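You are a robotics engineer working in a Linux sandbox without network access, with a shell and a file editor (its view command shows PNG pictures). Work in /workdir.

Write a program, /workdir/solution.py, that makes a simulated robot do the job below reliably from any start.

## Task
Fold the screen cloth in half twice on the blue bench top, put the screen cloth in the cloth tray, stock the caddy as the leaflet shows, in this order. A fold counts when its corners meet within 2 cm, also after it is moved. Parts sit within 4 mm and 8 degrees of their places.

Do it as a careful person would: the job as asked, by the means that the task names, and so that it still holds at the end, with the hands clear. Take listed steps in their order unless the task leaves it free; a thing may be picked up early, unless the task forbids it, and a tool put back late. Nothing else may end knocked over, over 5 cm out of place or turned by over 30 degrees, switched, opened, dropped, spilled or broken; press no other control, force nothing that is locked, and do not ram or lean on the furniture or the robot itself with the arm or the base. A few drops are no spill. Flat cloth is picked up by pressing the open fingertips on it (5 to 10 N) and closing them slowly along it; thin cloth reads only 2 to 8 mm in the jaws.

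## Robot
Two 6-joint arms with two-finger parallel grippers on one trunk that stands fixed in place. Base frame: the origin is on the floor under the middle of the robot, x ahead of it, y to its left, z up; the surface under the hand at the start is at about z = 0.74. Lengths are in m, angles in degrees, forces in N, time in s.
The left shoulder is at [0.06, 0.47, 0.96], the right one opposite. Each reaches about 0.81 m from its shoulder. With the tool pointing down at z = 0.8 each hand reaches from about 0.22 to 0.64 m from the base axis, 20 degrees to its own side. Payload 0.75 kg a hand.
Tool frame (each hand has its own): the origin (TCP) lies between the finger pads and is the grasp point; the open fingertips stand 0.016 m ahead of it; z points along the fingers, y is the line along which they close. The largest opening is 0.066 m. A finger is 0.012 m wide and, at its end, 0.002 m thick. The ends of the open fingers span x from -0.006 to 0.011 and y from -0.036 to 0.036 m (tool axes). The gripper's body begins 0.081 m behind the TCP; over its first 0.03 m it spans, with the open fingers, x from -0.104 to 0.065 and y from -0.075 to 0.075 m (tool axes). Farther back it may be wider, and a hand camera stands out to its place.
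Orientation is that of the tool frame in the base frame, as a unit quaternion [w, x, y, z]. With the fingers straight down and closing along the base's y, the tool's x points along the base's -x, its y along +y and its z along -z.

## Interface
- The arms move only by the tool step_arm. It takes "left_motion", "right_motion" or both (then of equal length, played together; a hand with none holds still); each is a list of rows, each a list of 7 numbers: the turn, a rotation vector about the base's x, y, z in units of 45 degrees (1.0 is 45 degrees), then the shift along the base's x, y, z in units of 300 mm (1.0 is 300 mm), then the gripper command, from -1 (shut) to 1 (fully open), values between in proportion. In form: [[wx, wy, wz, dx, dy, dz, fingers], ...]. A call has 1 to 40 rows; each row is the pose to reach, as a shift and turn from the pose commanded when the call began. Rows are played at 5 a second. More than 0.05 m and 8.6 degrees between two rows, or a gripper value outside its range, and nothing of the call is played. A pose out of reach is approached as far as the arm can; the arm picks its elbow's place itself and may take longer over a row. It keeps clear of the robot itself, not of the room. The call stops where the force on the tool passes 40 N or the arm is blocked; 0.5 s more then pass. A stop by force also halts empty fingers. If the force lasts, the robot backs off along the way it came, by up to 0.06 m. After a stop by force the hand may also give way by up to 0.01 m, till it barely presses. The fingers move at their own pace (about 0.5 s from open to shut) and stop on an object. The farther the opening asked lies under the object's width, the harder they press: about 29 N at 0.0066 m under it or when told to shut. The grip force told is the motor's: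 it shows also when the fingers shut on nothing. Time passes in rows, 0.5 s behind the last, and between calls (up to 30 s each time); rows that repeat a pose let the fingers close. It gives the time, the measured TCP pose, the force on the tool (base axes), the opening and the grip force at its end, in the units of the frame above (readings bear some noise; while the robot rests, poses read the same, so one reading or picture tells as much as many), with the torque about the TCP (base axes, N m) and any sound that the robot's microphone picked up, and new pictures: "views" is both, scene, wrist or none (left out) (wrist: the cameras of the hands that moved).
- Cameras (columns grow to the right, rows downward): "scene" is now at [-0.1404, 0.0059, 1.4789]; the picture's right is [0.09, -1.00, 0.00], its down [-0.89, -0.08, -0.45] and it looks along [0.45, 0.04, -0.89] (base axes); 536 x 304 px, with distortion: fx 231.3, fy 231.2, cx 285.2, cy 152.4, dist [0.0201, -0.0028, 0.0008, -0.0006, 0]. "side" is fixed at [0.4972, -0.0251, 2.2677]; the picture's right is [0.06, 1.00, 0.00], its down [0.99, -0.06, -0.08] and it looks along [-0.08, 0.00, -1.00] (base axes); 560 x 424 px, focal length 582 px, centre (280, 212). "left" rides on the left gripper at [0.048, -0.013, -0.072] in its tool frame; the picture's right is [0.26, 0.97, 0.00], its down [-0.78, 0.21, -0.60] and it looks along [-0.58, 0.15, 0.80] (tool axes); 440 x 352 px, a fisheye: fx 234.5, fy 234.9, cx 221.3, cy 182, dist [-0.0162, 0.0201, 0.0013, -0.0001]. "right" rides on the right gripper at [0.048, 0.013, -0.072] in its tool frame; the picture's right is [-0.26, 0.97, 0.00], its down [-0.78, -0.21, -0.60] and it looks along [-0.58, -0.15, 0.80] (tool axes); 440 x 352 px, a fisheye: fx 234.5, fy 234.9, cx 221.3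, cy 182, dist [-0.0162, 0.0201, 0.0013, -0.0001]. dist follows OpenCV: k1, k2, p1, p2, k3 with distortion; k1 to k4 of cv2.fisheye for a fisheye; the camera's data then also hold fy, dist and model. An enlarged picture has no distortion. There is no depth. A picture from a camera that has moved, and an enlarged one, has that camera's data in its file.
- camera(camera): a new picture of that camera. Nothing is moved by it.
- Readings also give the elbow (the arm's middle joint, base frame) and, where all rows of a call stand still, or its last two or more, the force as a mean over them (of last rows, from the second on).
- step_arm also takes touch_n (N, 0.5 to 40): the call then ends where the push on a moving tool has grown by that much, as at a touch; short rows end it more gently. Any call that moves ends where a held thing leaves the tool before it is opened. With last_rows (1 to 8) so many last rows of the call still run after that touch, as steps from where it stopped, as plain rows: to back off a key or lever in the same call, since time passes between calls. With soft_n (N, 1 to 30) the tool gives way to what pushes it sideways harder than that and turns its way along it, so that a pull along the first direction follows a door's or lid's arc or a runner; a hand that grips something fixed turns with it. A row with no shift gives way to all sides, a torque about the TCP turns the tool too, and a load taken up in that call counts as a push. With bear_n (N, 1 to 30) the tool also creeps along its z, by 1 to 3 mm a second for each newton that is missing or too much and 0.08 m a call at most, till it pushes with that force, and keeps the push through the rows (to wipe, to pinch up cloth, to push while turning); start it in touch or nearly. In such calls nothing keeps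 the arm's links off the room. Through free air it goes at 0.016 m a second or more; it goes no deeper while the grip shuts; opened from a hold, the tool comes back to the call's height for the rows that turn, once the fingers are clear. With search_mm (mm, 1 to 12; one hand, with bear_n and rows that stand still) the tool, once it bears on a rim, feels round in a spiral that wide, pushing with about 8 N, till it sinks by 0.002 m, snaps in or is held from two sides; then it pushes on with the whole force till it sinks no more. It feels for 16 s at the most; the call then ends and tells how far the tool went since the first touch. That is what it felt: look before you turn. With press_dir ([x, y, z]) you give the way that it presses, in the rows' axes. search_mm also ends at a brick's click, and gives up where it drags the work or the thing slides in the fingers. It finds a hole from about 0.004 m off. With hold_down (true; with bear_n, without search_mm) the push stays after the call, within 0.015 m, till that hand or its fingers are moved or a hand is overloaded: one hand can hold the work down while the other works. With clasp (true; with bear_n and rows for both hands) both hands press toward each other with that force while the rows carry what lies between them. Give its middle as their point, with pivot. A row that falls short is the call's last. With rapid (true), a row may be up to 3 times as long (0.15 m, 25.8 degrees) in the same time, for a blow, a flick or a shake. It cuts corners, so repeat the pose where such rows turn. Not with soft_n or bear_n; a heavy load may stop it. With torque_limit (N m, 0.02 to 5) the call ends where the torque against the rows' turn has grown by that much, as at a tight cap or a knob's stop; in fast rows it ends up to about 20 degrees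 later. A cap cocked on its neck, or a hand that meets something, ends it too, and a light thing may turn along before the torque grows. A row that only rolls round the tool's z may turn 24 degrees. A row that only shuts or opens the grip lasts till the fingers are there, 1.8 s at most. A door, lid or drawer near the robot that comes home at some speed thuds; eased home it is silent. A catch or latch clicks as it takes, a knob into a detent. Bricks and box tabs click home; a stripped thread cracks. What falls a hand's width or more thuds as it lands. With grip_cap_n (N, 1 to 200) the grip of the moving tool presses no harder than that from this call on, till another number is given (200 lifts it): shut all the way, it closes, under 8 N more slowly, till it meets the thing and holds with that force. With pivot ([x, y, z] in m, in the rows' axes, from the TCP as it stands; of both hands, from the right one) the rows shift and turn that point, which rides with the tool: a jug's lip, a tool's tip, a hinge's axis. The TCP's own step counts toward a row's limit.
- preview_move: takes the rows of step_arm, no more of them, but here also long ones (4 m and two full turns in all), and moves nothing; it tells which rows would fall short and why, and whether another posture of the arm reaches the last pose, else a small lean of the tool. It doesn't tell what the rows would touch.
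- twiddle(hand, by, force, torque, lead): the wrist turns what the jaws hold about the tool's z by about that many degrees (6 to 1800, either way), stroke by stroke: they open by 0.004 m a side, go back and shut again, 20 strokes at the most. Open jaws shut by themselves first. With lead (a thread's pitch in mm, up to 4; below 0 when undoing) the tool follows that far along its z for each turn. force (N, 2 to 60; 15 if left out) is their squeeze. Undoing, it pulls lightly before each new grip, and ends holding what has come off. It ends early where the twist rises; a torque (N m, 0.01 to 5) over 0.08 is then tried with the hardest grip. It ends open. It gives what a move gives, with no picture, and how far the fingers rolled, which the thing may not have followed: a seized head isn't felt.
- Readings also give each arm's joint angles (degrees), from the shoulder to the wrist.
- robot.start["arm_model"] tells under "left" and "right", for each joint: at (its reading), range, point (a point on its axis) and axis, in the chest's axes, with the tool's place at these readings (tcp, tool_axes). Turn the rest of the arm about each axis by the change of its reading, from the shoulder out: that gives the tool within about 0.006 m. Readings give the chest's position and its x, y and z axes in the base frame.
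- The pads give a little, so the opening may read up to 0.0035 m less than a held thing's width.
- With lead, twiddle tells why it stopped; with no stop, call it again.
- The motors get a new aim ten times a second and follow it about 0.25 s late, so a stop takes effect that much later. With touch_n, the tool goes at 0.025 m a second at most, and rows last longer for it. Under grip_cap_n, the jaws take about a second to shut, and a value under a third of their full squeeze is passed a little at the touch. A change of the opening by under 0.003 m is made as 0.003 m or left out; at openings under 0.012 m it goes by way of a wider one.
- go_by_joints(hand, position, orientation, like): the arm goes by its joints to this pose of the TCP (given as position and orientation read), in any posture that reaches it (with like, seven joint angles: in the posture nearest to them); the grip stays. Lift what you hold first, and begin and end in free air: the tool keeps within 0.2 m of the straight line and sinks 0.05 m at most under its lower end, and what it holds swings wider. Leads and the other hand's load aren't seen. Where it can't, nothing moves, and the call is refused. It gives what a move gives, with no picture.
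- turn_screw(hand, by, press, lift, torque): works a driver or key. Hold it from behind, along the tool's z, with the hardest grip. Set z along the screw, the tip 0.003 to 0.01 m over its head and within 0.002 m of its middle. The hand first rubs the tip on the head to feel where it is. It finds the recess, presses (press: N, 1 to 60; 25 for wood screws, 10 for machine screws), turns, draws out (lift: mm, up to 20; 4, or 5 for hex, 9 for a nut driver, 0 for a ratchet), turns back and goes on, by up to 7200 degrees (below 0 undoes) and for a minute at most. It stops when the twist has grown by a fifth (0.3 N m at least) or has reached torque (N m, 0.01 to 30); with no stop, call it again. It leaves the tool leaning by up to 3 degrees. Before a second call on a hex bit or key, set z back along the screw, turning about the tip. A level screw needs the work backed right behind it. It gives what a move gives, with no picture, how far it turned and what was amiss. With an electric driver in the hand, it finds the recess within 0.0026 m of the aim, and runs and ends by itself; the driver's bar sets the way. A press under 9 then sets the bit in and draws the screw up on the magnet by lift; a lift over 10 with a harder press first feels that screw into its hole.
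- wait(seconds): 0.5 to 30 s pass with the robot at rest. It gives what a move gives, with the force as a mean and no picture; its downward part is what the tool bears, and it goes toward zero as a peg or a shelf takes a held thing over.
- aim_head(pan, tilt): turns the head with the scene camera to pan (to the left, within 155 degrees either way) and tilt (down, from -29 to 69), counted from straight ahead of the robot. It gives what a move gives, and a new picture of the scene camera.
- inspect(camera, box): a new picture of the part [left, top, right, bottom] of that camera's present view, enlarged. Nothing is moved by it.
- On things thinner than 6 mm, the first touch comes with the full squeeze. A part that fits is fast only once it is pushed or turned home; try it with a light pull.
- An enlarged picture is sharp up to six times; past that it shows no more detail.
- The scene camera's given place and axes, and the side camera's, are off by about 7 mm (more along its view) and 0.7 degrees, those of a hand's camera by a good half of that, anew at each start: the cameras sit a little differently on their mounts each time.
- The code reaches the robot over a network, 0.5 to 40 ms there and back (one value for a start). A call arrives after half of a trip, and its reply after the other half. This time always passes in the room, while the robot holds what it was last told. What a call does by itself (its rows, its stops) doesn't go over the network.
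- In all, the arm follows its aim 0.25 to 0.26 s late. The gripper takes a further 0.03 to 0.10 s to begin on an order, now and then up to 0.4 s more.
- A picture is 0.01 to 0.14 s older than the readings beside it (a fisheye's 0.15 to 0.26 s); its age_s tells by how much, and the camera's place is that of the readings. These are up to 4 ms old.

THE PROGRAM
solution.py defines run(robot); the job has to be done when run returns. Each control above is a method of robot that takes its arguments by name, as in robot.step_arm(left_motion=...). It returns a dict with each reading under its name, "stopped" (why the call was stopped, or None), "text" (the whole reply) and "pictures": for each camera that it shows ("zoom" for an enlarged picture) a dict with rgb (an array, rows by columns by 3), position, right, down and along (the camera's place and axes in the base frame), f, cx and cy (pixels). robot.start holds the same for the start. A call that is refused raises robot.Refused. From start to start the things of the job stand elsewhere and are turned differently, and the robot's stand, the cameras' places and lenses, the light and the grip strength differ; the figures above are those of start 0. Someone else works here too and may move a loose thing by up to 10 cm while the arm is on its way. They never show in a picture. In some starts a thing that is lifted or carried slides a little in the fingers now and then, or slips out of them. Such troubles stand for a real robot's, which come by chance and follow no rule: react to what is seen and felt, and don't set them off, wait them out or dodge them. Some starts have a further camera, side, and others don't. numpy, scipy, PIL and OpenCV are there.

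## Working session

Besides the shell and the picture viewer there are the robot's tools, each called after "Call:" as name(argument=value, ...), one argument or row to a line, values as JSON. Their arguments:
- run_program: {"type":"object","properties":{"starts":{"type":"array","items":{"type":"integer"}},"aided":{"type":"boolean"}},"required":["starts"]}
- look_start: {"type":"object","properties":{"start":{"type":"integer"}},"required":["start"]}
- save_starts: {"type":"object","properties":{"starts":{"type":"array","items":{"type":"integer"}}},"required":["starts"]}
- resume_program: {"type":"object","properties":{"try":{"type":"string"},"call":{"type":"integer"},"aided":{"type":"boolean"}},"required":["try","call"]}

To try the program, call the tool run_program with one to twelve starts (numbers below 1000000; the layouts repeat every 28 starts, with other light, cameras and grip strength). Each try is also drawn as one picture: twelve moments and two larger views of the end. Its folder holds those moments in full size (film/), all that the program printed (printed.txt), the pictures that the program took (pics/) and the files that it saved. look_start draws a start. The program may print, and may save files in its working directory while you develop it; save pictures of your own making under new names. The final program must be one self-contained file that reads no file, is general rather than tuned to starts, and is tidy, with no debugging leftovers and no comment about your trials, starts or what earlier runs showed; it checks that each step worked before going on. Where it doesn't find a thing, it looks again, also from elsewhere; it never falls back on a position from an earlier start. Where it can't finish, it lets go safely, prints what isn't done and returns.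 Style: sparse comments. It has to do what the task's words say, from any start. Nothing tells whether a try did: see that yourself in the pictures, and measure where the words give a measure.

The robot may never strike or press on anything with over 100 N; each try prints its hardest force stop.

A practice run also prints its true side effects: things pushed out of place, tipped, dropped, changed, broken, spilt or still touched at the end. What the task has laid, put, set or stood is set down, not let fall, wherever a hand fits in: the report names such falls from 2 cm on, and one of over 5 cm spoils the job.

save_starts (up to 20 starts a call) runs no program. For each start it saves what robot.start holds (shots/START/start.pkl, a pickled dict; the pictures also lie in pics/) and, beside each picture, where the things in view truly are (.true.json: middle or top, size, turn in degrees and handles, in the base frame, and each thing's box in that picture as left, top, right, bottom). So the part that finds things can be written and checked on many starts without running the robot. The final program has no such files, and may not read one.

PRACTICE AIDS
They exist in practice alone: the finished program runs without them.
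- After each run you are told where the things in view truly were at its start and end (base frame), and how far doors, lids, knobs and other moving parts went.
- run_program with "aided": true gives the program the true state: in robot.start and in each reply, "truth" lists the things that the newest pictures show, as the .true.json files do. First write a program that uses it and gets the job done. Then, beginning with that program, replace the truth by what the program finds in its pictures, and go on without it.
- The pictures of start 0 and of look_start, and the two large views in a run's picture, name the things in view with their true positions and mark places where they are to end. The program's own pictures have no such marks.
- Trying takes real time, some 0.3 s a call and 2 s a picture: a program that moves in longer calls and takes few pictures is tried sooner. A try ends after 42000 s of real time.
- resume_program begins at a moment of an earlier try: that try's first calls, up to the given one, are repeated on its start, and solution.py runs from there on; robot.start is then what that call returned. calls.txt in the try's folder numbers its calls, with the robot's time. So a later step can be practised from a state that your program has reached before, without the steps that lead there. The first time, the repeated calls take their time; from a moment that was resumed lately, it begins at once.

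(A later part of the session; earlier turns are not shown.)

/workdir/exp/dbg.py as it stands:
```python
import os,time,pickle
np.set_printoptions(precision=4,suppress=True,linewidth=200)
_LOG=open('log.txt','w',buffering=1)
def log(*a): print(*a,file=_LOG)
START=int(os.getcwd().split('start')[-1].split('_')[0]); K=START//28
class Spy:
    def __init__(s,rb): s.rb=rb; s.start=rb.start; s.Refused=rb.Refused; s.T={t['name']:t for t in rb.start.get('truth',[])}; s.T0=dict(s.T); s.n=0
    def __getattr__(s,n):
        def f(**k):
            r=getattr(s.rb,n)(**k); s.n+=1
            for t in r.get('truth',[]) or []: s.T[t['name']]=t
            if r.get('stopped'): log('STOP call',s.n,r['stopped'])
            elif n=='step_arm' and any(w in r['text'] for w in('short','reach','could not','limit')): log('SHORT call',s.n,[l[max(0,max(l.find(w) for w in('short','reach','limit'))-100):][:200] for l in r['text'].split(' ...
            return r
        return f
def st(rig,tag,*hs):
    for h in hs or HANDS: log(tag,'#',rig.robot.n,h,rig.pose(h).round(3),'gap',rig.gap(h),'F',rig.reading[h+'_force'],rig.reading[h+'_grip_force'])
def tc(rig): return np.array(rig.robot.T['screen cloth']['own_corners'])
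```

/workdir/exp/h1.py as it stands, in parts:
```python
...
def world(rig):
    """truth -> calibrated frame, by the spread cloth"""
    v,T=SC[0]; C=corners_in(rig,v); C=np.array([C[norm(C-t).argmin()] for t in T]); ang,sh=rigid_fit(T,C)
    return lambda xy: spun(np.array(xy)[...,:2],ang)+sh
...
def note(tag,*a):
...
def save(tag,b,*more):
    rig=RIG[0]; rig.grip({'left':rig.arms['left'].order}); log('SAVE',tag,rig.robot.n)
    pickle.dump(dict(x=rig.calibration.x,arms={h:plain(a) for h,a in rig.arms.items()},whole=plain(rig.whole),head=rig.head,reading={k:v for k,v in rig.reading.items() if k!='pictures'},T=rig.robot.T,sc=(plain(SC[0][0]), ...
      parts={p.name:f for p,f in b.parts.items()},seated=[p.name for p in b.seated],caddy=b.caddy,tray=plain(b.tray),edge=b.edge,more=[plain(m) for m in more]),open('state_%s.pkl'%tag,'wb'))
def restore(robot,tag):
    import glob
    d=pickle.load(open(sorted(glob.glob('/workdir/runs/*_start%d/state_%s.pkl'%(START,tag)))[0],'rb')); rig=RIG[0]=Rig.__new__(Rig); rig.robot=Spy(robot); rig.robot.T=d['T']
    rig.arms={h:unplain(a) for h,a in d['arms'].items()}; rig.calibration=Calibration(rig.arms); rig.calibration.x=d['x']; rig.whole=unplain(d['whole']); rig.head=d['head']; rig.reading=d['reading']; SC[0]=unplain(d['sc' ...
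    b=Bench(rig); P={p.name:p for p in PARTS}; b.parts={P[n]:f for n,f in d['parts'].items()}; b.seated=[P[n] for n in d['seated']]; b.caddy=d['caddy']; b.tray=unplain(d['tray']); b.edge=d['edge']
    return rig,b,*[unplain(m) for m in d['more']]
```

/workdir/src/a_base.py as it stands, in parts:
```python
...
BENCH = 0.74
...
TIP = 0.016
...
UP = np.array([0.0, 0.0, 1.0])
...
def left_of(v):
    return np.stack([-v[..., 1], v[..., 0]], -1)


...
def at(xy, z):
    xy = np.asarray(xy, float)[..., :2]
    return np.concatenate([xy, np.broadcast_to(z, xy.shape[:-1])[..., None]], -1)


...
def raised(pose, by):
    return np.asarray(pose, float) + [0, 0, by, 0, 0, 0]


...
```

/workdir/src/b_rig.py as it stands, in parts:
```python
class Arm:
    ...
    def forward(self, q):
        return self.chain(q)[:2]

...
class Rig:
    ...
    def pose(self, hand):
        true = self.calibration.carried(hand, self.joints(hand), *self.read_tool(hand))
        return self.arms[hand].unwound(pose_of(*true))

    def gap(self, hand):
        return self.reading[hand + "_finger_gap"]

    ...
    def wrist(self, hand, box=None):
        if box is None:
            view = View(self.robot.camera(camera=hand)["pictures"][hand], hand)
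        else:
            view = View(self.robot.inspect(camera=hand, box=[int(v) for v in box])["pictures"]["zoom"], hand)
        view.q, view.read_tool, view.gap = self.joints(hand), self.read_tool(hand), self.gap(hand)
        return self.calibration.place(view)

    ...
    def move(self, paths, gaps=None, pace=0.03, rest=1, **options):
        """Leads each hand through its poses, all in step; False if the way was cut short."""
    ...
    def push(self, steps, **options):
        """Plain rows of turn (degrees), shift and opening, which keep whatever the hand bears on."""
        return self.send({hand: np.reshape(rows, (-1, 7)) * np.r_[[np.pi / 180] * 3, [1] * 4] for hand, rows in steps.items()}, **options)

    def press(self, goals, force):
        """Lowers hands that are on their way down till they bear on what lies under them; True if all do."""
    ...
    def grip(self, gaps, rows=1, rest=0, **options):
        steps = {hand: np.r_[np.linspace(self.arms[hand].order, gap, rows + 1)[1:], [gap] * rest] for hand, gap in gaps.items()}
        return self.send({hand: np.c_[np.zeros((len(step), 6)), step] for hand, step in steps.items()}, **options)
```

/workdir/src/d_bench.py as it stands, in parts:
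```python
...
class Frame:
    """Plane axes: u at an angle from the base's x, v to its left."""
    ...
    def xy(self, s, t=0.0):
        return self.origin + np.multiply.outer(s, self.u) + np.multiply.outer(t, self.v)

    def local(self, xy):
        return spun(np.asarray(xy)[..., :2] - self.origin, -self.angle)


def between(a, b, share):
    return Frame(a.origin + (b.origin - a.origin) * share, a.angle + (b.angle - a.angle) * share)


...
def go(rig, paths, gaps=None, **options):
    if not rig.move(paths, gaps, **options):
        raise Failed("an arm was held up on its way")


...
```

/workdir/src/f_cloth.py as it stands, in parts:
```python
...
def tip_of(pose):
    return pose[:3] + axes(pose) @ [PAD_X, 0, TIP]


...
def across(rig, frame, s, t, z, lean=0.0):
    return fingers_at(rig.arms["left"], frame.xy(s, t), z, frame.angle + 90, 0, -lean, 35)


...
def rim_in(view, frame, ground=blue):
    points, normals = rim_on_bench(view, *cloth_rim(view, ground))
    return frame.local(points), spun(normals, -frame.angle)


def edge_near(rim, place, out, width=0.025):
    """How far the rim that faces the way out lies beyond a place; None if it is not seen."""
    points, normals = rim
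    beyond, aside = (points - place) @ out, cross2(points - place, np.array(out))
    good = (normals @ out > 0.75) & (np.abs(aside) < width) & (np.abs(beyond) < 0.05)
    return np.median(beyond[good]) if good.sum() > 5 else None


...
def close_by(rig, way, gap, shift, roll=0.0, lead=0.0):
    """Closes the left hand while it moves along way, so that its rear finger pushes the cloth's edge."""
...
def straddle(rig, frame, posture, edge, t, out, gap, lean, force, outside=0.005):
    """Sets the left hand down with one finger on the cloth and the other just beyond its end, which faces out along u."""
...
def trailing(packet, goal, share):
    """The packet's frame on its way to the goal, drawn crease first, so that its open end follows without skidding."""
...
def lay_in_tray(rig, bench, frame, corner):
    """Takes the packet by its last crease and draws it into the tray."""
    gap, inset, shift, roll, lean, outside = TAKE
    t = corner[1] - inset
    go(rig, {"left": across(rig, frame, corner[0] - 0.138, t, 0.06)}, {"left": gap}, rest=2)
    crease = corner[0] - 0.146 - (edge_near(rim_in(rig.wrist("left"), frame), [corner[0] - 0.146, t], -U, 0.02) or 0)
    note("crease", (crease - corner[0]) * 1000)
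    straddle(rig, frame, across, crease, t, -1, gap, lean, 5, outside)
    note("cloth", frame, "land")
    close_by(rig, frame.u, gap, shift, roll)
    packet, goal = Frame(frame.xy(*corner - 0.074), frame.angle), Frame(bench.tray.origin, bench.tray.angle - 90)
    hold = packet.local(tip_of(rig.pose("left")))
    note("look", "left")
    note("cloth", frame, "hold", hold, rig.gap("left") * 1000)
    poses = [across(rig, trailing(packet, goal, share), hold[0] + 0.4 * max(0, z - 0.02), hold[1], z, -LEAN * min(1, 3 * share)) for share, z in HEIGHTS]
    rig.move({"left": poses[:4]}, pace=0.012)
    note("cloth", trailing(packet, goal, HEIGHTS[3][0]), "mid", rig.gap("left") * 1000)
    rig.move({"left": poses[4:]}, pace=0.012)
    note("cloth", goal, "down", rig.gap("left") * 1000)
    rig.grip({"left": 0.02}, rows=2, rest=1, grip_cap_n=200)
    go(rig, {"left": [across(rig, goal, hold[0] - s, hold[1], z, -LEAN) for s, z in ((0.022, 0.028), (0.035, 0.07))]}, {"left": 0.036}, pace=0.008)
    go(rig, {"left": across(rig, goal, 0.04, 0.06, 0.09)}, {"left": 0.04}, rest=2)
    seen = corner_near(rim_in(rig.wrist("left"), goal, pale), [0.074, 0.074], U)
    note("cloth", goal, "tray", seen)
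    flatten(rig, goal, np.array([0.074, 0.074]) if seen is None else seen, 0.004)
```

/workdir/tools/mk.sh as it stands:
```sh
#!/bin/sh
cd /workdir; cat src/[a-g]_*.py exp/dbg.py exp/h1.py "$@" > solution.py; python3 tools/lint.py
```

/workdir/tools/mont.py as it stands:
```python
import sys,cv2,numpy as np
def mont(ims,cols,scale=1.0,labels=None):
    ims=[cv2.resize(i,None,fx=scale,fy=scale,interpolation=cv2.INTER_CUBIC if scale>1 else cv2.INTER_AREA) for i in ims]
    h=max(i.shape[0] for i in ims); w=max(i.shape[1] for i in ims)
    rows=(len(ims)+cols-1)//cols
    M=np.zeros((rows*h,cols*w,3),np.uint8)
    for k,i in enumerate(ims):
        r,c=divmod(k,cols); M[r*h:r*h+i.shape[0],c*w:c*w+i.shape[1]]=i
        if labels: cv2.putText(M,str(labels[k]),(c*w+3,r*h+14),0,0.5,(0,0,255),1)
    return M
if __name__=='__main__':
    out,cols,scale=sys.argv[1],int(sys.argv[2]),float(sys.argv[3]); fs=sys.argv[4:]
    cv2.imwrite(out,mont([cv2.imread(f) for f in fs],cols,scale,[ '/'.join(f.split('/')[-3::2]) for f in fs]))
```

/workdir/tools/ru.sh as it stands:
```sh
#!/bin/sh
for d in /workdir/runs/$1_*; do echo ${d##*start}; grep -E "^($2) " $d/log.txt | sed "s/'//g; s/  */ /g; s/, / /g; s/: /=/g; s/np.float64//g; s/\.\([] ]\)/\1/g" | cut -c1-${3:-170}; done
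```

View /tmp/m.png

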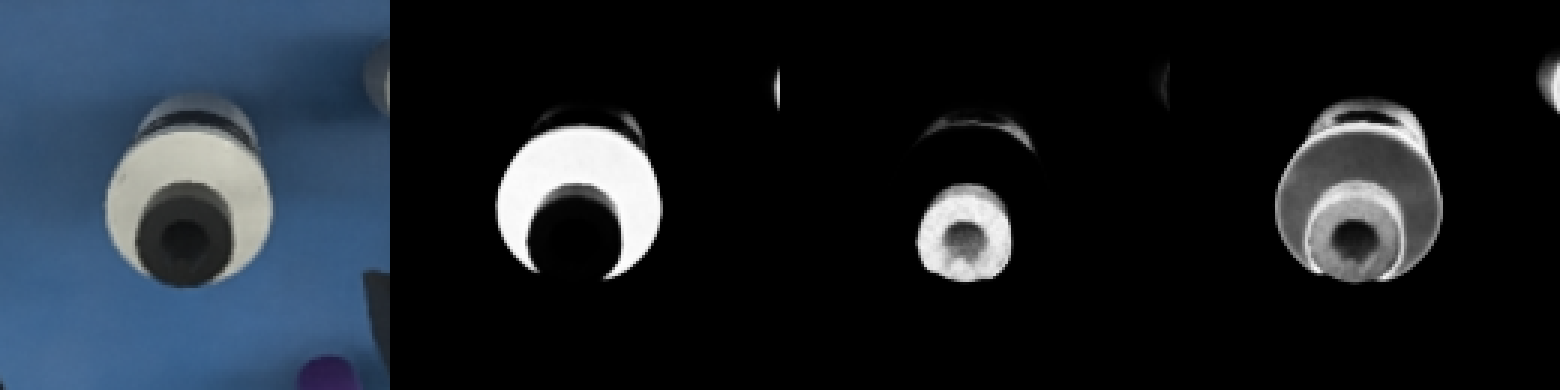

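```bash
cd /workdir && tools/ru.sh 051 'C (tap|land|hold|mid|down|tray)|N (land|crease)'; cd runs; python3 ../tools/mont.py /tmp/m.png 4 1.0 $(for s in 74 75 76 77; do n=$(grep 'C hold' 051_start$s/log.txt | sed 's/.*#\([0-9]*\).*/\1/'); printf "051_start$s/s_%03dl.png " $n; done)
```

```text
74
N land #82 [-4.1 2.1] None 5.1 2.9
C tap #102 (-0 7 0) (0 5 12) (-11 5 16) max 20 top 17 c3 (72 89 0) 
N crease #106 -147.6
N land #111 [-10 -4.7] -10.5 3.0 -5.1
C land #111 (-0 7 0) (0 5 12) (-11 5 16) max 20 top 17 c3 (72 89 0) 
C hold #114 (-1 7 1) (-1 6 12) (-21 8 16) max 27 top 21 c3 (72 89 0) [-51.1 4.8] 3.0
C mid #116 (1 7 1) (0 4 12) (-17 7 15) max 24 top 79 c3 (70 59 0) 3.0
C down #118 (1 6 1) (0 5 12) (-20 6 16) max 26 top 36 c3 (76 62 4) 3.0
C tray #123 (2 6 1) (0 5 12) (-20 6 16) max 27 top 25 c3 (76 62 4) [79.8 72.4]
C tap #129 (1 5 1) (0 4 12) (-20 5 16) max 26 top 25 c3 (77 66 4) 
75
N land #66 [-5.1 4 ] -5.3 4.1 2.8
C tap #85 (1 5 1) (6 -1 7) (1 -2 13) max 14 top 19 c3 (74 72 0) 
N crease #89 -144.4
N land #94 [-8 -5.6] -8.0 2.8 -5.5
C land #94 (1 5 1) (6 -1 7) (1 -2 13) max 14 top 17 c3 (74 72 0) 
C hold #97 (0 5 1) (3 0 7) (-8 0 13) max 16 top 25 c3 (74 72 0) [-47.4 26 ] 10.0
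C mid #99 (1 4 1) (5 -1 7) (-11 1 10) max 17 top 86 c3 (69 78 0) 9.2
C down #101 (3 3 2) (5 -1 7) (-17 0 13) max 23 top 44 c3 (74 86 4) 9.0
C tray #106 (3 3 2) (5 -1 7) (-16 0 13) max 22 top 29 c3 (74 86 4) [85.7 90 ]
C tap #114 (3 4 2) (6 -0 6) (-16 1 13) max 23 top 29 c3 (75 88 4) 
76
N land #62 [-4.1 3.1] None 4.1 3.0
C tap #82 (0 7 2) (4 7 9) (1 4 16) max 16 top 20 c3 (88 65 0) 
N crease #86 -143.8
N land #91 [-10.6 -4.3] -10.9 1.8 -4.9
C land #91 (0 7 2) (4 7 9) (1 4 16) max 16 top 22 c3 (88 65 0) 
C hold #94 (0 7 1) (1 6 10) (-7 3 16) max 18 top 38 c3 (87 65 0) [-48 4.2] 4.6
C mid #96 (1 6 1) (2 5 10) (-9 7 10) max 15 top 91 c3 (77 59 0) 3.4
C down #98 (1 5 1) (-0 4 10) (-20 7 17) max 27 top 53 c3 (83 58 4) 3.4
C tray #103 (2 4 1) (-0 4 10) (-19 7 17) max 27 top 24 c3 (83 58 4) [83.8 70.5]
C tap #111 (2 5 1) (1 5 10) (-18 8 17) max 26 top 24 c3 (83 57 4) 
77
N land #84 [-5.3 3.7] -6.3 1.9 2.8
C tap #105 (-1 11 0) (-2 9 11) (-10 6 14) max 18 top 33 c3 (67 84 0) 
N crease #109 -148.5
N land #115 [-9 -4.9] -9.0 0.6 -5.2
C land #115 (-1 11 0) (-2 9 11) (-10 6 14) max 18 top 34 c3 (67 84 0) 
C hold #118 (-1 11 0) (-2 9 12) (-17 10 14) max 24 top 32 c3 (67 84 0) [-51 27.5] 9.4
C mid #120 (0 10 0) (0 8 11) (-18 11 11) max 24 top 85 c3 (72 65 0) 8.5
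C down #122 (-1 10 0) (-3 9 10) (-31 10 13) max 35 top 45 c3 (65 79 4) 3.2
C tray #127 (-1 10 0) (-2 9 10) (-30 10 13) max 34 top 37 c3 (65 79 4) [68.8 92.3]
C tap #134 (-2 11 0) (-2 10 10) (-30 10 13) max 34 top 37 c3 (65 80 4) 
```

View /tmp/m.png

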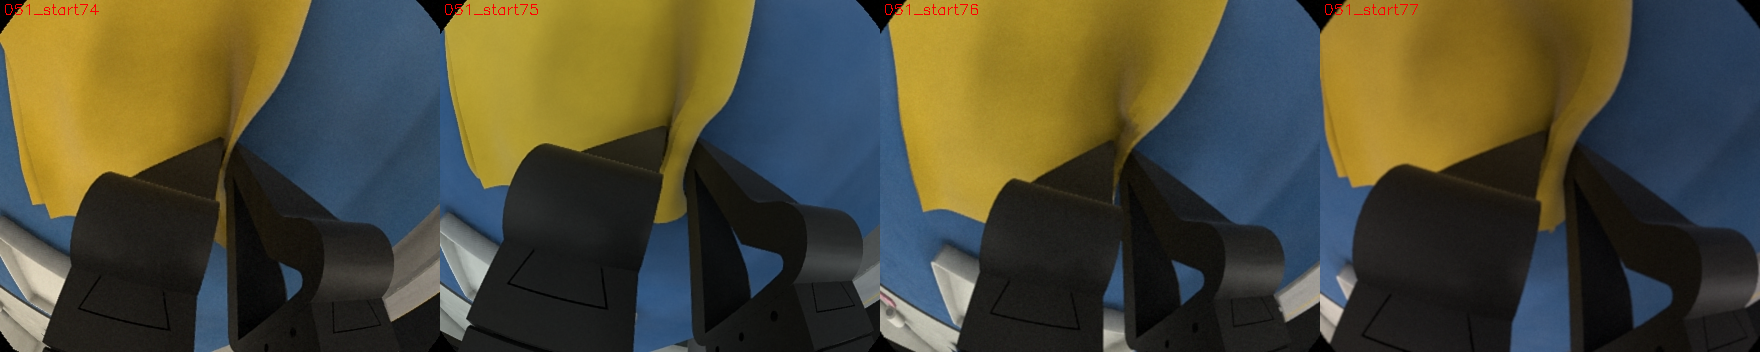

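```bash
cd /workdir && python3 - <<'E'
import re
s=open('src/f_cloth.py').read()
s=s.replace("gap, inset, shift, roll, lean, outside = TAKE","gap, inset, shift, lead, roll, lean, outside = TAKE").replace("close_by(rig, frame.u, gap, shift, roll)","close_by(rig, frame.u, gap, shift, roll, lead)")
open('src/f_cloth.py','w').write(s)
E
cat > exp/e43.py <<'E'
SIDEWAYS=0.002; TAP=(0.009,0.012); CURVE=(0.07,0.09); LEAN=0
HEIGHTS=[(0.01,0.012),(0.06,0.035),(0.18,0.058),(0.32,0.066),(0.46,0.066),(0.6,0.066),(0.74,0.062),(0.88,0.042),(1,0.022)]
TAKE=(0.04,0.06,0.023,0.007,1,5,0.009)
def run(robot):
    rig,bench,frame,corner=restore(robot,'packet')
    lay_in_tray(rig,bench,frame,corner)
E
tools/mk.sh exp/e43.py
```

```text
(no output)
```

Call:
resume_program(
  try="051_start75",
  call=87,
  aided=true,
)

```text
start 75: the program ran to its end; ended at 194 s after 27 calls; force stops 0; side effects: none; picture: runs/052_start75/film.png
truly, at the start (base frame, m): screen cloth middle [0.407, 0.12, 0.741], its own corners [[0.243, 0.253, 0.741], [0.273, -0.043, 0.741], [0.57, -0.008, 0.742], [0.539, 0.279, 0.741]], 100% lying open; blue bench top top [0.585, 0.075, 0.74], turned -90.0 degrees; cloth tray inside top [0.435, 0.41, 0.744], turned -90.0 degrees; cleaning caddy middle [0.554, -0.308, 0.754], turned -65.0 degrees; solvent bottle middle [0.398, -0.307, 0.793], turned 50.0 degrees; screen spray middle [0.264, -0.337, 0.794], turned -171.0 degrees; finger cot tube middle [0.329, -0.388, 0.775], turned 166.0 degrees; air blower middle [0.293, -0.264, 0.794], turned 148.0 degrees; swab tube middle [0.291, -0.1, 0.783], turned -156.0 degrees; lens brush middle [0.447, -0.135, 0.78], turned -152.0 degrees; inspection torch middle [0.368, -0.442, 0.782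], turned 43.0 degrees; sticker tub middle [0.385, -0.114, 0.769], turned -142.0 degrees; cloth tray middle [0.435, 0.41, 0.752], turned -90.0 degrees; leaflet middle [0.774, -0.225, 0.873], turned -90.0 degrees
truly, at the end (base frame, m): screen cloth middle [0.432, 0.381, 0.748], its own corners [[0.513, 0.32, 0.747], [0.509, 0.316, 0.752], [0.511, 0.335, 0.758], [0.51, 0.323, 0.745]], 26% lying open; blue bench top top [0.585, 0.075, 0.74], turned -90.0 degrees; cloth tray inside top [0.435, 0.41, 0.744], turned -90.0 degrees; cleaning caddy middle [0.554, -0.308, 0.754], turned -65.0 degrees; solvent bottle middle [0.398, -0.307, 0.793], turned 50.0 degrees; screen spray middle [0.264, -0.337, 0.794], turned -171.0 degrees; finger cot tube middle [0.329, -0.388, 0.775], turned 166.0 degrees; air blower middle [0.293, -0.264, 0.794], turned 148.0 degrees; swab tube middle [0.291, -0.1, 0.783], turned -156.0 degrees; lens brush middle [0.447, -0.135, 0.78], turned -152.0 degrees; inspection torch middle [0.368, -0.442, 0.782], turned 43.0 degrees; sticker tub middle [0.385, -0.114, 0.769], turned -142.0 degrees; cloth tray middle [0.435, 0.41, 0.752], turned -90.0 degrees; pack of surface wipes middle [0.855, 0.275, 0.766], turned -93.0 degrees; red lead middle [0.392, -0.865, 0.742]; box of nitrile gloves middle [0.845, 0.545, 0.773], turned -88.0 degrees
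```

```bash
cd /workdir && ls runs | tail -5 && tools/ru.sh 052 'C (tap|land|hold|mid|down|tray)|N (land|crease)|STOP|SHORT'
```

```text
051_start74
051_start75
051_start76
051_start77
052_start75
75
N crease #2 -141.5
N land #7 [-9.2 -4.7] -8.6 2.6 -5.1
C land #7 (1 5 1) (6 -1 7) (1 -2 13) max 14 top 17 c3 (74 72 0) 
C hold #10 (3 3 2) (8 -2 7) (-2 -1 13) max 13 top 29 c3 (82 67 0) [-33.4 8.3] 10.0
C mid #12 (4 4 2) (8 -2 7) (-8 -1 11) max 17 top 86 c3 (75 75 0) 8.8
C down #14 (3 3 2) (6 -2 7) (-14 0 13) max 21 top 45 c3 (86 74 4) 8.5
C tray #19 (3 3 2) (7 -2 7) (-13 0 13) max 21 top 31 c3 (86 74 4) [97.4 78.4]
C tap #26 (3 3 2) (7 -1 7) (-12 1 13) max 20 top 31 c3 (86 74 4) 
```

```bash
cd /workdir/runs/052_start75 && ls *.png && python3 ../../tools/mont.py /tmp/m.png 3 1.0 s_011z.png s_013z.png s_015z.png s_019l.png s_020z.png s_027z.png
```

```text
film.png
s_002l.png
s_007l.png
s_008z.png
s_010l.png
s_011z.png
s_013z.png
s_015z.png
s_019l.png
s_020z.png
s_027z.png
```

View /tmp/m.png

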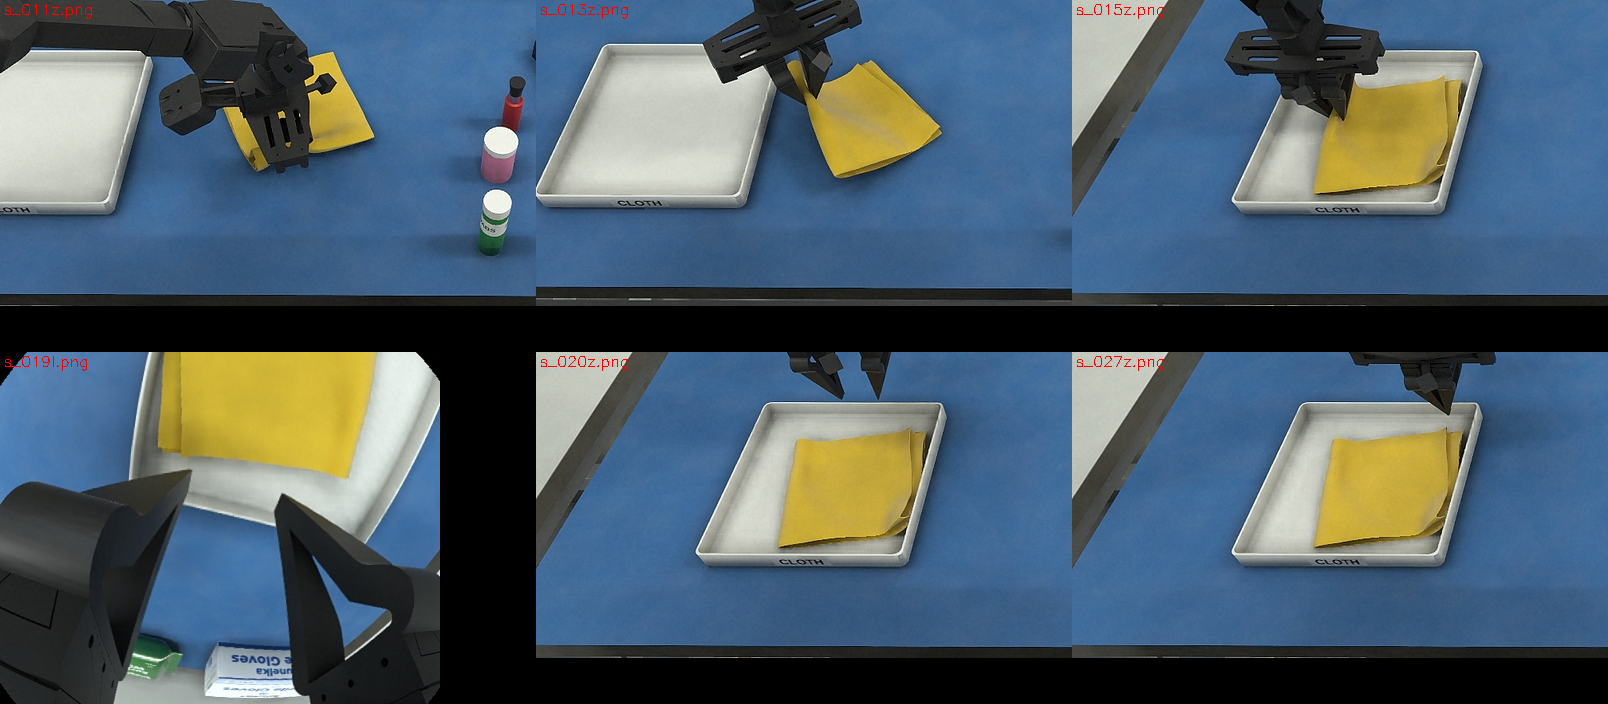

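```bash
cd /workdir
python3 - <<'E'
s=open('src/f_cloth.py').read()
i=s.index('    go(rig, {"left": across(rig, goal, 0.04, 0.06, 0.09)}')
s=s[:i]+'    return goal\n'
s=s.replace("Frame(bench.tray.origin, bench.tray.angle - 90)","Frame(bench.tray.xy(0, 0.008), bench.tray.angle - 90)")
open('src/f_cloth.py','w').write(s)
E
cat > exp/e43.py <<'E'
SIDEWAYS=0.002; TAP=(0.009,0.012); CURVE=(0.07,0.09); LEAN=10
HEIGHTS=[(0.01,0.012),(0.06,0.035),(0.18,0.058),(0.32,0.066),(0.46,0.066),(0.6,0.066),(0.74,0.062),(0.88,0.042),(1,0.022)]
TAKE=(0.04,0.065,0.02,0.006,1,5,0.009)
def stroke(rig, frame, s, t, by, floor, force):
    go(rig, {"left": across(rig, frame, s, t, floor + 0.05)}, {"left": 0.0})
    go(rig, {"left": [across(rig, frame, s, t, floor + z) for z in (0.03, 0.012)]}, pace=0.006)
    rig.press({"left": across(rig, frame, s, t, floor + 0.006)}, force)
    p0=tip_of(rig.pose('left')); note('pressed',(frame.local(p0)-[s,t])*1000,(p0[2]-BENCH-floor)*1000,rig.reading['left_force'])
    goal=frame.local(p0)[0]+by
    for _ in range(2):
        rest = goal - frame.local(tip_of(rig.pose("left")))[0]
        if rest > 0.002:
            rig.push({"left": [[0, 0, 0, *frame.u * (rest + 0.002) * k, 0, 0] for k in np.linspace(0.2, 1, 5)]})
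            p=tip_of(rig.pose('left')); note('stroked',by*1000,(frame.local(p)-frame.local(p0))*1000,(p[2]-BENCH-floor)*1000,rig.reading['left_force'])
    go(rig, {"left": raised(rig.pose("left"), 0.05)}, pace=0.012)
def tl(rig,f):
    Q=tc(rig)[[3,0,1,2]]; return f.local(world(rig)(Q))
def run(robot):
    rig,bench,frame,corner=restore(robot,'packet')
    goal=lay_in_tray(rig,bench,frame,corner)
    for k in range(2):
        go(rig, {"left": across(rig, goal, 0.07, 0.06, 0.09)}, {"left": 0.04}, rest=2); rig.wrist('left'); note('cloth',goal,'tray')
        if k==0: save('tray',bench,goal)
        L=tl(rig,goal); by=L[:3,0].mean()-L[3,0]
        if by<0.005 and k: break
        stroke(rig,goal,L[3,0]-0.012,L[3,1]-0.016,by,0.004,3)
    go(rig, {"left": across(rig, goal, 0.07, 0.06, 0.09)}, {"left": 0.04}, rest=2); rig.wrist('left'); note('cloth',goal,'tray')
E
tools/mk.sh exp/e43.py
```

```text
(no output)
```

Call:
resume_program(
  try="051_start75",
  call=87,
  aided=true,
)

```text
start 75: the program ran to its end; ended at 210 s after 41 calls; force stops 0; side effects: none; picture: runs/053_start75/film.png
truly, at the start (base frame, m): screen cloth middle [0.407, 0.12, 0.741], its own corners [[0.243, 0.253, 0.741], [0.273, -0.043, 0.741], [0.57, -0.008, 0.742], [0.539, 0.279, 0.741]], 100% lying open; blue bench top top [0.585, 0.075, 0.74], turned -90.0 degrees; cloth tray inside top [0.435, 0.41, 0.744], turned -90.0 degrees; cleaning caddy middle [0.554, -0.308, 0.754], turned -65.0 degrees; solvent bottle middle [0.398, -0.307, 0.793], turned 50.0 degrees; screen spray middle [0.264, -0.337, 0.794], turned -171.0 degrees; finger cot tube middle [0.329, -0.388, 0.775], turned 166.0 degrees; air blower middle [0.293, -0.264, 0.794], turned 148.0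 degrees; swab tube middle [0.291, -0.1, 0.783], turned -156.0 degrees; lens brush middle [0.447, -0.135, 0.78], turned -152.0 degrees; inspection torch middle [0.368, -0.442, 0.782], turned 43.0 degrees; sticker tub middle [0.385, -0.114, 0.769], turned -142.0 degrees; cloth tray middle [0.435, 0.41, 0.752], turned -90.0 degrees; leaflet middle [0.774, -0.225, 0.873], turned -90.0 degrees
truly, at the end (base frame, m): screen cloth middle [0.437, 0.372, 0.748], its own corners [[0.507, 0.304, 0.746], [0.498, 0.303, 0.768], [0.506, 0.308, 0.758], [0.504, 0.304, 0.745]], 26% lying open; blue bench top top [0.585, 0.075, 0.74], turned -90.0 degrees; cloth tray inside top [0.435, 0.41, 0.744], turned -90.0 degrees; cleaning caddy middle [0.554, -0.308, 0.754], turned -65.0 degrees; solvent bottle middle [0.398, -0.307, 0.793], turned 50.0 degrees; screen spray middle [0.264, -0.337, 0.794], turned -171.0 degrees; finger cot tube middle [0.329, -0.388, 0.775], turned 166.0 degrees; air blower middle [0.293, -0.264, 0.794], turned 148.0 degrees; swab tube middle [0.291, -0.1, 0.783], turned -156.0 degrees; lens brush middle [0.447, -0.135, 0.78], turned -152.0 degrees; inspection torch middle [0.368, -0.442, 0.782], turned 43.0 degrees; sticker tub middle [0.385, -0.114, 0.769], turned -142.0 degrees; cloth tray middle [0.435, 0.41, 0.752], turned -90.0 degrees; pack of surface wipes middle [0.855, 0.275, 0.766], turned -93.0 degrees; red lead middle [0.392, -0.865, 0.742]; box of nitrile gloves middle [0.845, 0.545, 0.773], turned -88.0 degrees
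```

Call:
resume_program(
  try="051_start77",
  call=107,
  aided=true,
)

```text
start 77: the program ran to its end; ended at 248 s after 42 calls; force stops 0; side effects: none; picture: runs/054_start77/film.png
truly, at the start (base frame, m): screen cloth middle [0.412, 0.213, 0.741], its own corners [[0.248, 0.346, 0.741], [0.278, 0.05, 0.741], [0.575, 0.085, 0.742], [0.544, 0.372, 0.741]], 100% lying open; blue bench top top [0.535, 0.175, 0.74], turned -90.0 degrees; cloth tray inside top [0.385, 0.51, 0.744], turned -90.0 degrees; cleaning caddy middle [0.525, -0.125, 0.754], turned -81.0 degrees; solvent bottle middle [0.397, -0.008, 0.793], turned 28.0 degrees; screen spray middle [0.332, -0.146, 0.794], turned 57.0 degrees; finger cot tube middle [0.352, -0.213, 0.775], turned 65.0 degrees; air blower middle [0.218, -0.168, 0.794], turned -100.0 degrees; swab tube middle [0.283, -0.286, 0.783], turned 72.0 degrees; lens brush middle [0.307, -0.069, 0.78], turned -36.0 degrees; inspection torch middle [0.294, -0.206, 0.782], turned -155.0 degrees; sticker tub middle [0.247, -0.035, 0.769], turned 18.0 degrees; cloth tray middle [0.385, 0.51, 0.752], turned -90.0 degrees; leaflet middle [0.728, -0.11, 0.873], turned -92.0 degrees
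truly, at the end (base frame, m): screen cloth middle [0.382, 0.471, 0.749], its own corners [[0.45, 0.404, 0.746], [0.445, 0.403, 0.768], [0.448, 0.407, 0.76], [0.442, 0.404, 0.745]], 26% lying open; blue bench top top [0.535, 0.175, 0.74], turned -90.0 degrees; cloth tray inside top [0.385, 0.51, 0.744], turned -90.0 degrees; cleaning caddy middle [0.525, -0.125, 0.754], turned -81.0 degrees; solvent bottle middle [0.395, -0.293, 0.793], turned 2.0 degrees; screen spray middle [0.332, -0.146, 0.794], turned 57.0 degrees; finger cot tube middle [0.352, -0.213, 0.775], turned 65.0 degrees; air blower middle [0.218, -0.168, 0.794], turned -100.0 degrees; swab tube middle [0.283, -0.286, 0.783], turned 72.0 degrees; lens brush middle [0.307, -0.069, 0.78], turned -36.0 degrees; inspection torch middle [0.294, -0.206, 0.782], turned -155.0 degrees; sticker tub middle [0.247, -0.035, 0.769], turned 18.0 degrees; cloth tray middle [0.385, 0.51, 0.752], turned -90.0 degrees; red lead middle [0.342, -0.765, 0.742]; red power plug middle [0.49, -0.73, 0.745], turned -90.0 degrees; pack of surface wipes middle [0.805, 0.375, 0.766], turned -93.0 degrees
```

```bash
cd /workdir; for r in 053 054; do tools/ru.sh $r 'C (tap|hold|mid|down|tray)|N (pressed|stroked)|STOP|SHORT|SAVE'; done
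```

```text
75
C hold #10 (1 4 2) (6 -2 7) (-5 -2 13) max 14 top 26 c3 (74 72 0) [-38.4 4.5] 10.5
C mid #12 (2 3 2) (7 -2 7) (-10 -1 12) max 18 top 80 c3 (74 70 0) 10.4
C down #14 (4 3 2) (7 -2 7) (-15 0 13) max 23 top 41 c3 (87 70 4) 10.2
C tray #19 (4 3 2) (7 -2 7) (-13 1 13) max 21 top 25 c3 (87 70 4) 
SAVE tray 21
N pressed #25 [-0.1 0.3] 5.8 [-0.8 -0.3 8.3]
N stroked #26 16.7 [12.7 -0.8] 5.5 [-11.7 6.8 9.0]
N stroked #27 16.7 [19.2 0.3] 5.5 [-11.3 6.4 8.9]
C tray #30 (3 2 2) (5 -3 9) (-13 1 13) max 19 top 24 c3 (108 69 4) 
N pressed #35 [-0.8 0.8] 5.9 [2.1 -0.7 7.3]
N stroked #36 15.7 [10.3 -0.3] 5.4 [-12.0 8.2 8.6]
N stroked #37 15.7 [17 0] 5.4 [-13.3 9.5 9.3]
C tray #40 (0 3 1) (1 -6 23) (-4 2 13) max 24 top 28 c3 (113 68 4) 
77
C hold #11 (3 7 1) (3 5 11) (-9 5 14) max 18 top 31 c3 (67 84 0) [-39.9 5.9] 10.7
C mid #13 (4 8 1) (4 5 11) (-12 6 12) max 20 top 81 c3 (80 58 0) 9.8
C down #15 (3 6 1) (2 5 11) (-18 3 15) max 25 top 40 c3 (87 62 4) 9.6
C tray #20 (3 6 1) (2 5 11) (-17 4 15) max 24 top 37 c3 (87 62 4) 
SAVE tray 22
N pressed #26 [ 1.2 -0.2] 5.0 [3.7 0.9 7.6]
N stroked #27 18.7 [17.2 -1.1] 4.7 [-5.5 3.1 8.1]
C tray #30 (5 6 1) (4 4 11) (-16 5 14) max 25 top 37 c3 (106 59 4) 
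N pressed #36 [ 0.1 -0.8] 4.7 [-4.7 0.9 8.8]
N stroked #37 19.0 [16.6 0.2] 4.6 [-9.9 5.3 9.0]
N stroked #38 19.0 [20.1 0.5] 4.5 [-10.6 5.9 10.2]
C tray #41 (0 8 1) (1 3 23) (-3 6 15) max 23 top 34 c3 (112 56 4) 
```

```bash
cd /workdir
cat > exp/e44.py <<'E'
SIDEWAYS=0.002; TAP=(0.009,0.012); CURVE=(0.07,0.09)
LOW=[(0.01,0.012),(0.06,0.025),(0.18,0.036),(0.32,0.044),(0.46,0.046),(0.6,0.046),(0.74,0.044),(0.88,0.036),(1,0.02)]
HIGH=[(0.01,0.012),(0.06,0.035),(0.18,0.058),(0.32,0.066),(0.46,0.066),(0.6,0.066),(0.74,0.062),(0.88,0.042),(1,0.022)]
def close2(rig, way, gap, shift, roll, lead, cap):
    steps = []
    for part in np.r_[np.linspace(0.1, 1, 10), 1, 1]:
        tip = at(-left_of(way), 0) * roll * part
        steps.append([*tip, *(at(way * (shift * part + lead * min(1, 3 * part)), 0) + np.cross(np.radians(tip), TIP * UP)), gap * (1 - part)])
    if not rig.push({"left": steps}, grip_cap_n=cap):
        rig.grip({"left": 0.0}, rest=2)
def carry(rig, bench, frame, corner, gap=0.04, inset=0.065, shift=0.02, lead=0.006, roll=1, lean=5, outside=0.009, force=5, cap=20, LEAN=0, H=HIGH, fine=False):
    t = corner[1] - inset
    go(rig, {"left": across(rig, frame, corner[0] - 0.138, t, 0.06)}, {"left": gap}, rest=2)
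    crease = corner[0] - 0.146 - (edge_near(rim_in(rig.wrist("left"), frame), [corner[0] - 0.146, t], -U, 0.02) or 0)
    straddle(rig, frame, across, crease, t, -1, gap, lean, force, outside)
    note("cloth", frame, "land")
    close2(rig, frame.u, gap, shift, roll, lead, cap)
    packet, goal = Frame(frame.xy(*corner - 0.074), frame.angle), Frame(bench.tray.xy(0, 0.015), bench.tray.angle - 90)
    hold = packet.local(tip_of(rig.pose("left")))
    note("look", "left")
    note("cloth", frame, "hold", hold, rig.gap("left") * 1000, rig.reading['left_grip_force'])
    if fine:
        rig.grip({'left':0.0},rest=25); note("cloth", frame, "hold", rig.gap("left") * 1000)
    poses = [across(rig, trailing(packet, goal, share), hold[0] + 0.4 * max(0, z - 0.02), hold[1], z, -LEAN * min(1, 3 * share)) for share, z in H]
    for ks in ([[k] for k in range(len(H))] if fine else [range(4),range(4,len(H))]):
        rig.move({"left": [poses[k] for k in ks]}, pace=0.012)
        if fine: rig.wrist('left')
        note("cloth", trailing(packet, goal, H[ks[-1]][0]), "mid", rig.gap("left") * 1000)
    rig.grip({"left": 0.02}, rows=2, rest=1, grip_cap_n=200)
    go(rig, {"left": [across(rig, goal, hold[0] - s, hold[1], z, -LEAN) for s, z in ((0.022, 0.028), (0.035, 0.07))]}, {"left": 0.036}, pace=0.008)
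    go(rig, {"left": across(rig, goal, 0.07, 0.06, 0.09)}, {"left": 0.04}, rest=2); rig.wrist('left'); note('cloth',goal,'tray')
def run(robot):
    carry(*restore(robot,'packet'),**ARGS)
E
echo "ARGS=dict(cap=6,H=LOW,fine=True)" > exp/arg.py; tools/mk.sh exp/e44.py exp/arg.py
```

```text
UNDEFINED TAKE in lay_in_tray 1537
UNDEFINED HEIGHTS in lay_in_tray 1537
UNDEFINED LEAN in lay_in_tray 1537
```

Call:
resume_program(
  try="051_start75",
  call=87,
  aided=true,
)

```text
start 75: the program ran to its end; ended at 199 s after 45 calls; force stops 0; side effects: none; picture: runs/055_start75/film.png
truly, at the start (base frame, m): screen cloth middle [0.407, 0.12, 0.741], its own corners [[0.243, 0.253, 0.741], [0.273, -0.043, 0.741], [0.57, -0.008, 0.742], [0.539, 0.279, 0.741]], 100% lying open; blue bench top top [0.585, 0.075, 0.74], turned -90.0 degrees; cloth tray inside top [0.435, 0.41, 0.744], turned -90.0 degrees; cleaning caddy middle [0.554, -0.308, 0.754], turned -65.0 degrees; solvent bottle middle [0.398, -0.307, 0.793], turned 50.0 degrees; screen spray middle [0.264, -0.337, 0.794], turned -171.0 degrees; finger cot tube middle [0.329, -0.388, 0.775], turned 166.0 degrees; air blower middle [0.293, -0.264, 0.794], turned 148.0 degrees; swab tube middle [0.291, -0.1, 0.783], turned -156.0 degrees; lens brush middle [0.447, -0.135, 0.78], turned -152.0 degrees; inspection torch middle [0.368, -0.442, 0.782], turned 43.0 degrees; sticker tub middle [0.385, -0.114, 0.769], turned -142.0 degrees; cloth tray middle [0.435, 0.41, 0.752], turned -90.0 degrees; leaflet middle [0.774, -0.225, 0.873], turned -90.0 degrees
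truly, at the end (base frame, m): screen cloth middle [0.429, 0.4, 0.748], its own corners [[0.507, 0.334, 0.747], [0.502, 0.331, 0.752], [0.504, 0.348, 0.758], [0.504, 0.337, 0.745]], 26% lying open; blue bench top top [0.585, 0.075, 0.74], turned -90.0 degrees; cloth tray inside top [0.435, 0.41, 0.744], turned -90.0 degrees; cleaning caddy middle [0.554, -0.308, 0.754], turned -65.0 degrees; solvent bottle middle [0.398, -0.307, 0.793], turned 50.0 degrees; screen spray middle [0.264, -0.337, 0.794], turned -171.0 degrees; finger cot tube middle [0.329, -0.388, 0.775], turned 166.0 degrees; air blower middle [0.293, -0.264, 0.794], turned 148.0 degrees; swab tube middle [0.291, -0.1, 0.783], turned -156.0 degrees; lens brush middle [0.447, -0.135, 0.78], turned -152.0 degrees; inspection torch middle [0.368, -0.442, 0.782], turned 43.0 degrees; sticker tub middle [0.385, -0.114, 0.769], turned -142.0 degrees; cloth tray middle [0.435, 0.41, 0.752], turned -90.0 degrees; pack of surface wipes middle [0.855, 0.275, 0.766], turned -93.0 degrees; red lead middle [0.392, -0.865, 0.742]; box of nitrile gloves middle [0.845, 0.545, 0.773], turned -88.0 degrees
```

```bash
cd /workdir; tools/ru.sh 055 'C (tap|land|hold|mid|down|tray)|N (pressed|stroked)|STOP|SHORT|SAVE'; cd runs/055_start75; python3 ../../tools/mont.py /tmp/m.png 4 0.8 $(ls s_*l.png | sed -n '3p;5p;7p;11p') $(ls s_*z.png | sed -n '5p;7p;9p;13p')
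```

```text
75
C land #7 (1 5 1) (6 -1 7) (1 -2 13) max 14 top 18 c3 (74 72 0) 
C hold #10 (1 5 1) (6 -1 7) (-2 -1 13) max 14 top 24 c3 (74 72 0) [-38.9 5.6] 12.9 6.1
C hold #12 (1 5 1) (7 -1 7) (-2 -1 13) max 14 top 24 c3 (74 72 0) 12.9
C mid #15 (1 4 1) (7 -1 7) (-1 -2 13) max 13 top 30 c3 (67 81 0) 12.2
C mid #18 (1 5 2) (7 -0 7) (-1 -2 13) max 13 top 39 c3 (69 78 0) 12.2
C mid #21 (3 4 2) (9 -0 7) (-2 -2 14) max 15 top 50 c3 (72 74 0) 11.6
C mid #24 (3 4 2) (8 -2 7) (-9 -2 13) max 18 top 60 c3 (80 70 0) 11.4
C mid #27 (2 4 2) (8 -2 7) (-10 -1 13) max 18 top 63 c3 (85 68 0) 11.1
C mid #30 (3 5 2) (7 -2 7) (-10 -0 11) max 17 top 63 c3 (91 65 0) 10.9
C mid #33 (2 5 0) (6 -2 3) (-5 -1 20) max 22 top 61 c3 (87 67 0) 10.9
C mid #36 (2 4 3) (4 -2 10) (-13 -0 11) max 18 top 53 c3 (84 70 6) 10.9
C mid #39 (3 3 2) (6 -2 7) (-13 -1 13) max 20 top 37 c3 (87 69 4) 10.9
C tray #44 (3 3 2) (6 -2 7) (-11 0 13) max 18 top 24 c3 (87 69 4) 
```

View /tmp/m.png

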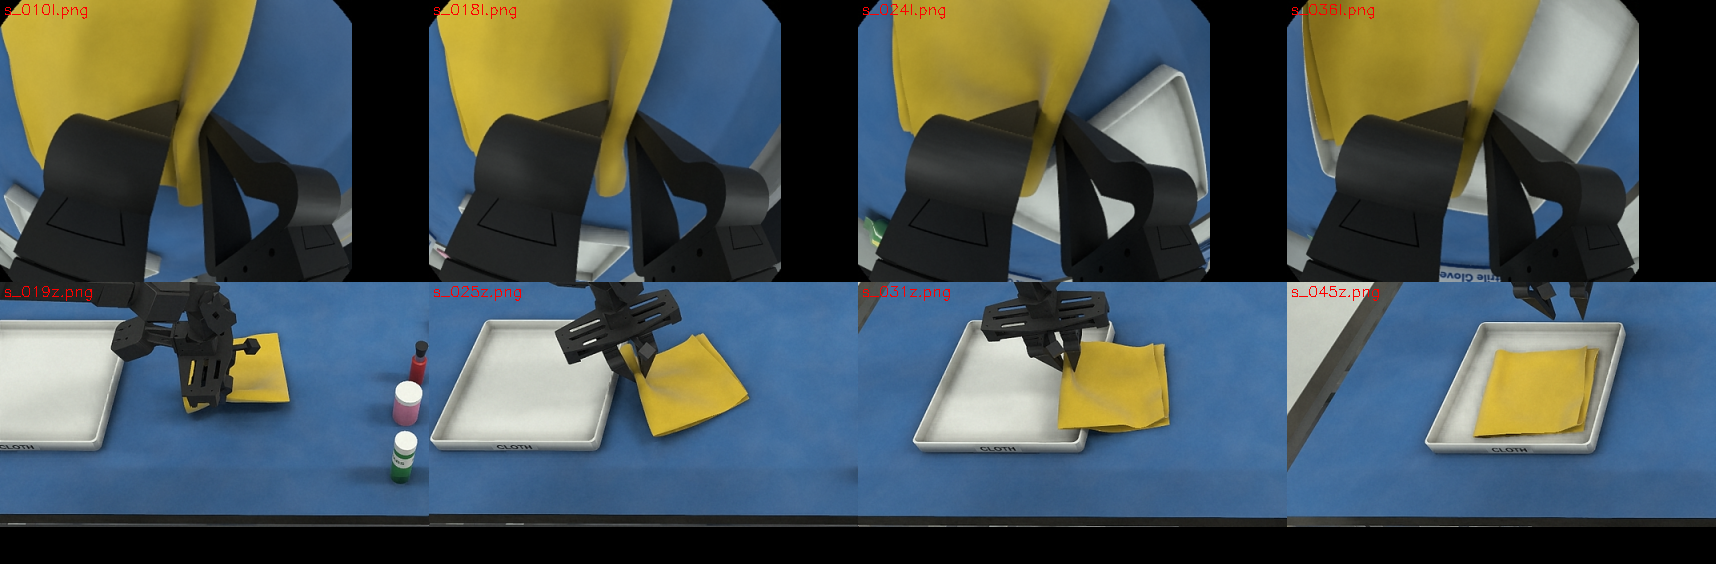

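```bash
cd /workdir && python3 - <<'E'
s=open('exp/e44.py').read()
s=s.replace('''note("cloth", trailing(packet, goal, H[ks[-1]][0]), "mid", rig.gap("left") * 1000)''','''f=trailing(packet, goal, H[ks[-1]][0]); note("cloth", f, "mid", rig.gap("left") * 1000, f.local(tip_of(rig.pose('left'))))''')
s=s.replace('''    for ks in (''','''    if hang:
        P=lambda f,s,z: across(rig,f,hold[0]+s,hold[1],z)
        rig.move({'left':[P(packet,s,z) for s,z in((0.003,0.015),(0.025,0.06),(0.06,0.12),(0.08,0.165))]},pace=0.012,rest=3); rig.wrist('left'); note('cloth',packet,'mid',rig.gap('left')*1000)
        a=Frame(packet.xy(hold[0]+0.08,hold[1]),packet.angle); b=Frame(goal.xy(hold[0]+0.10,hold[1]),goal.angle)
        rig.move({'left':[across(rig,between(a,b,k),0,0,0.175) for k in(.25,.5,.75,1)]},pace=0.015,rest=5); note('cloth',goal,'mid',rig.gap('left')*1000)
        rig.move({'left':[P(goal,s,z) for s,z in((0.095,0.125),(0.065,0.095),(0.025,0.055),(0,0.022))]},pace=0.01); note('cloth',goal,'mid',rig.gap('left')*1000,goal.local(tip_of(rig.pose('left'))))
    for ks in [] if hang else (''').replace("fine=False)","fine=False, hang=False)")
open('exp/e44.py','w').write(s)
s=open('tools/mk.sh').read()
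E
cat > tools/arg.sh <<'E'
#!/bin/sh
cd /workdir; f=$1; shift; echo "TAKE=HEIGHTS=LEAN=0; ARGS=dict($*)" > exp/arg.py; tools/mk.sh exp/$f.py exp/arg.py
E
chmod +x tools/arg.sh; tools/arg.sh e44 "cap=10,hang=True"
```

```text
(no output)
```

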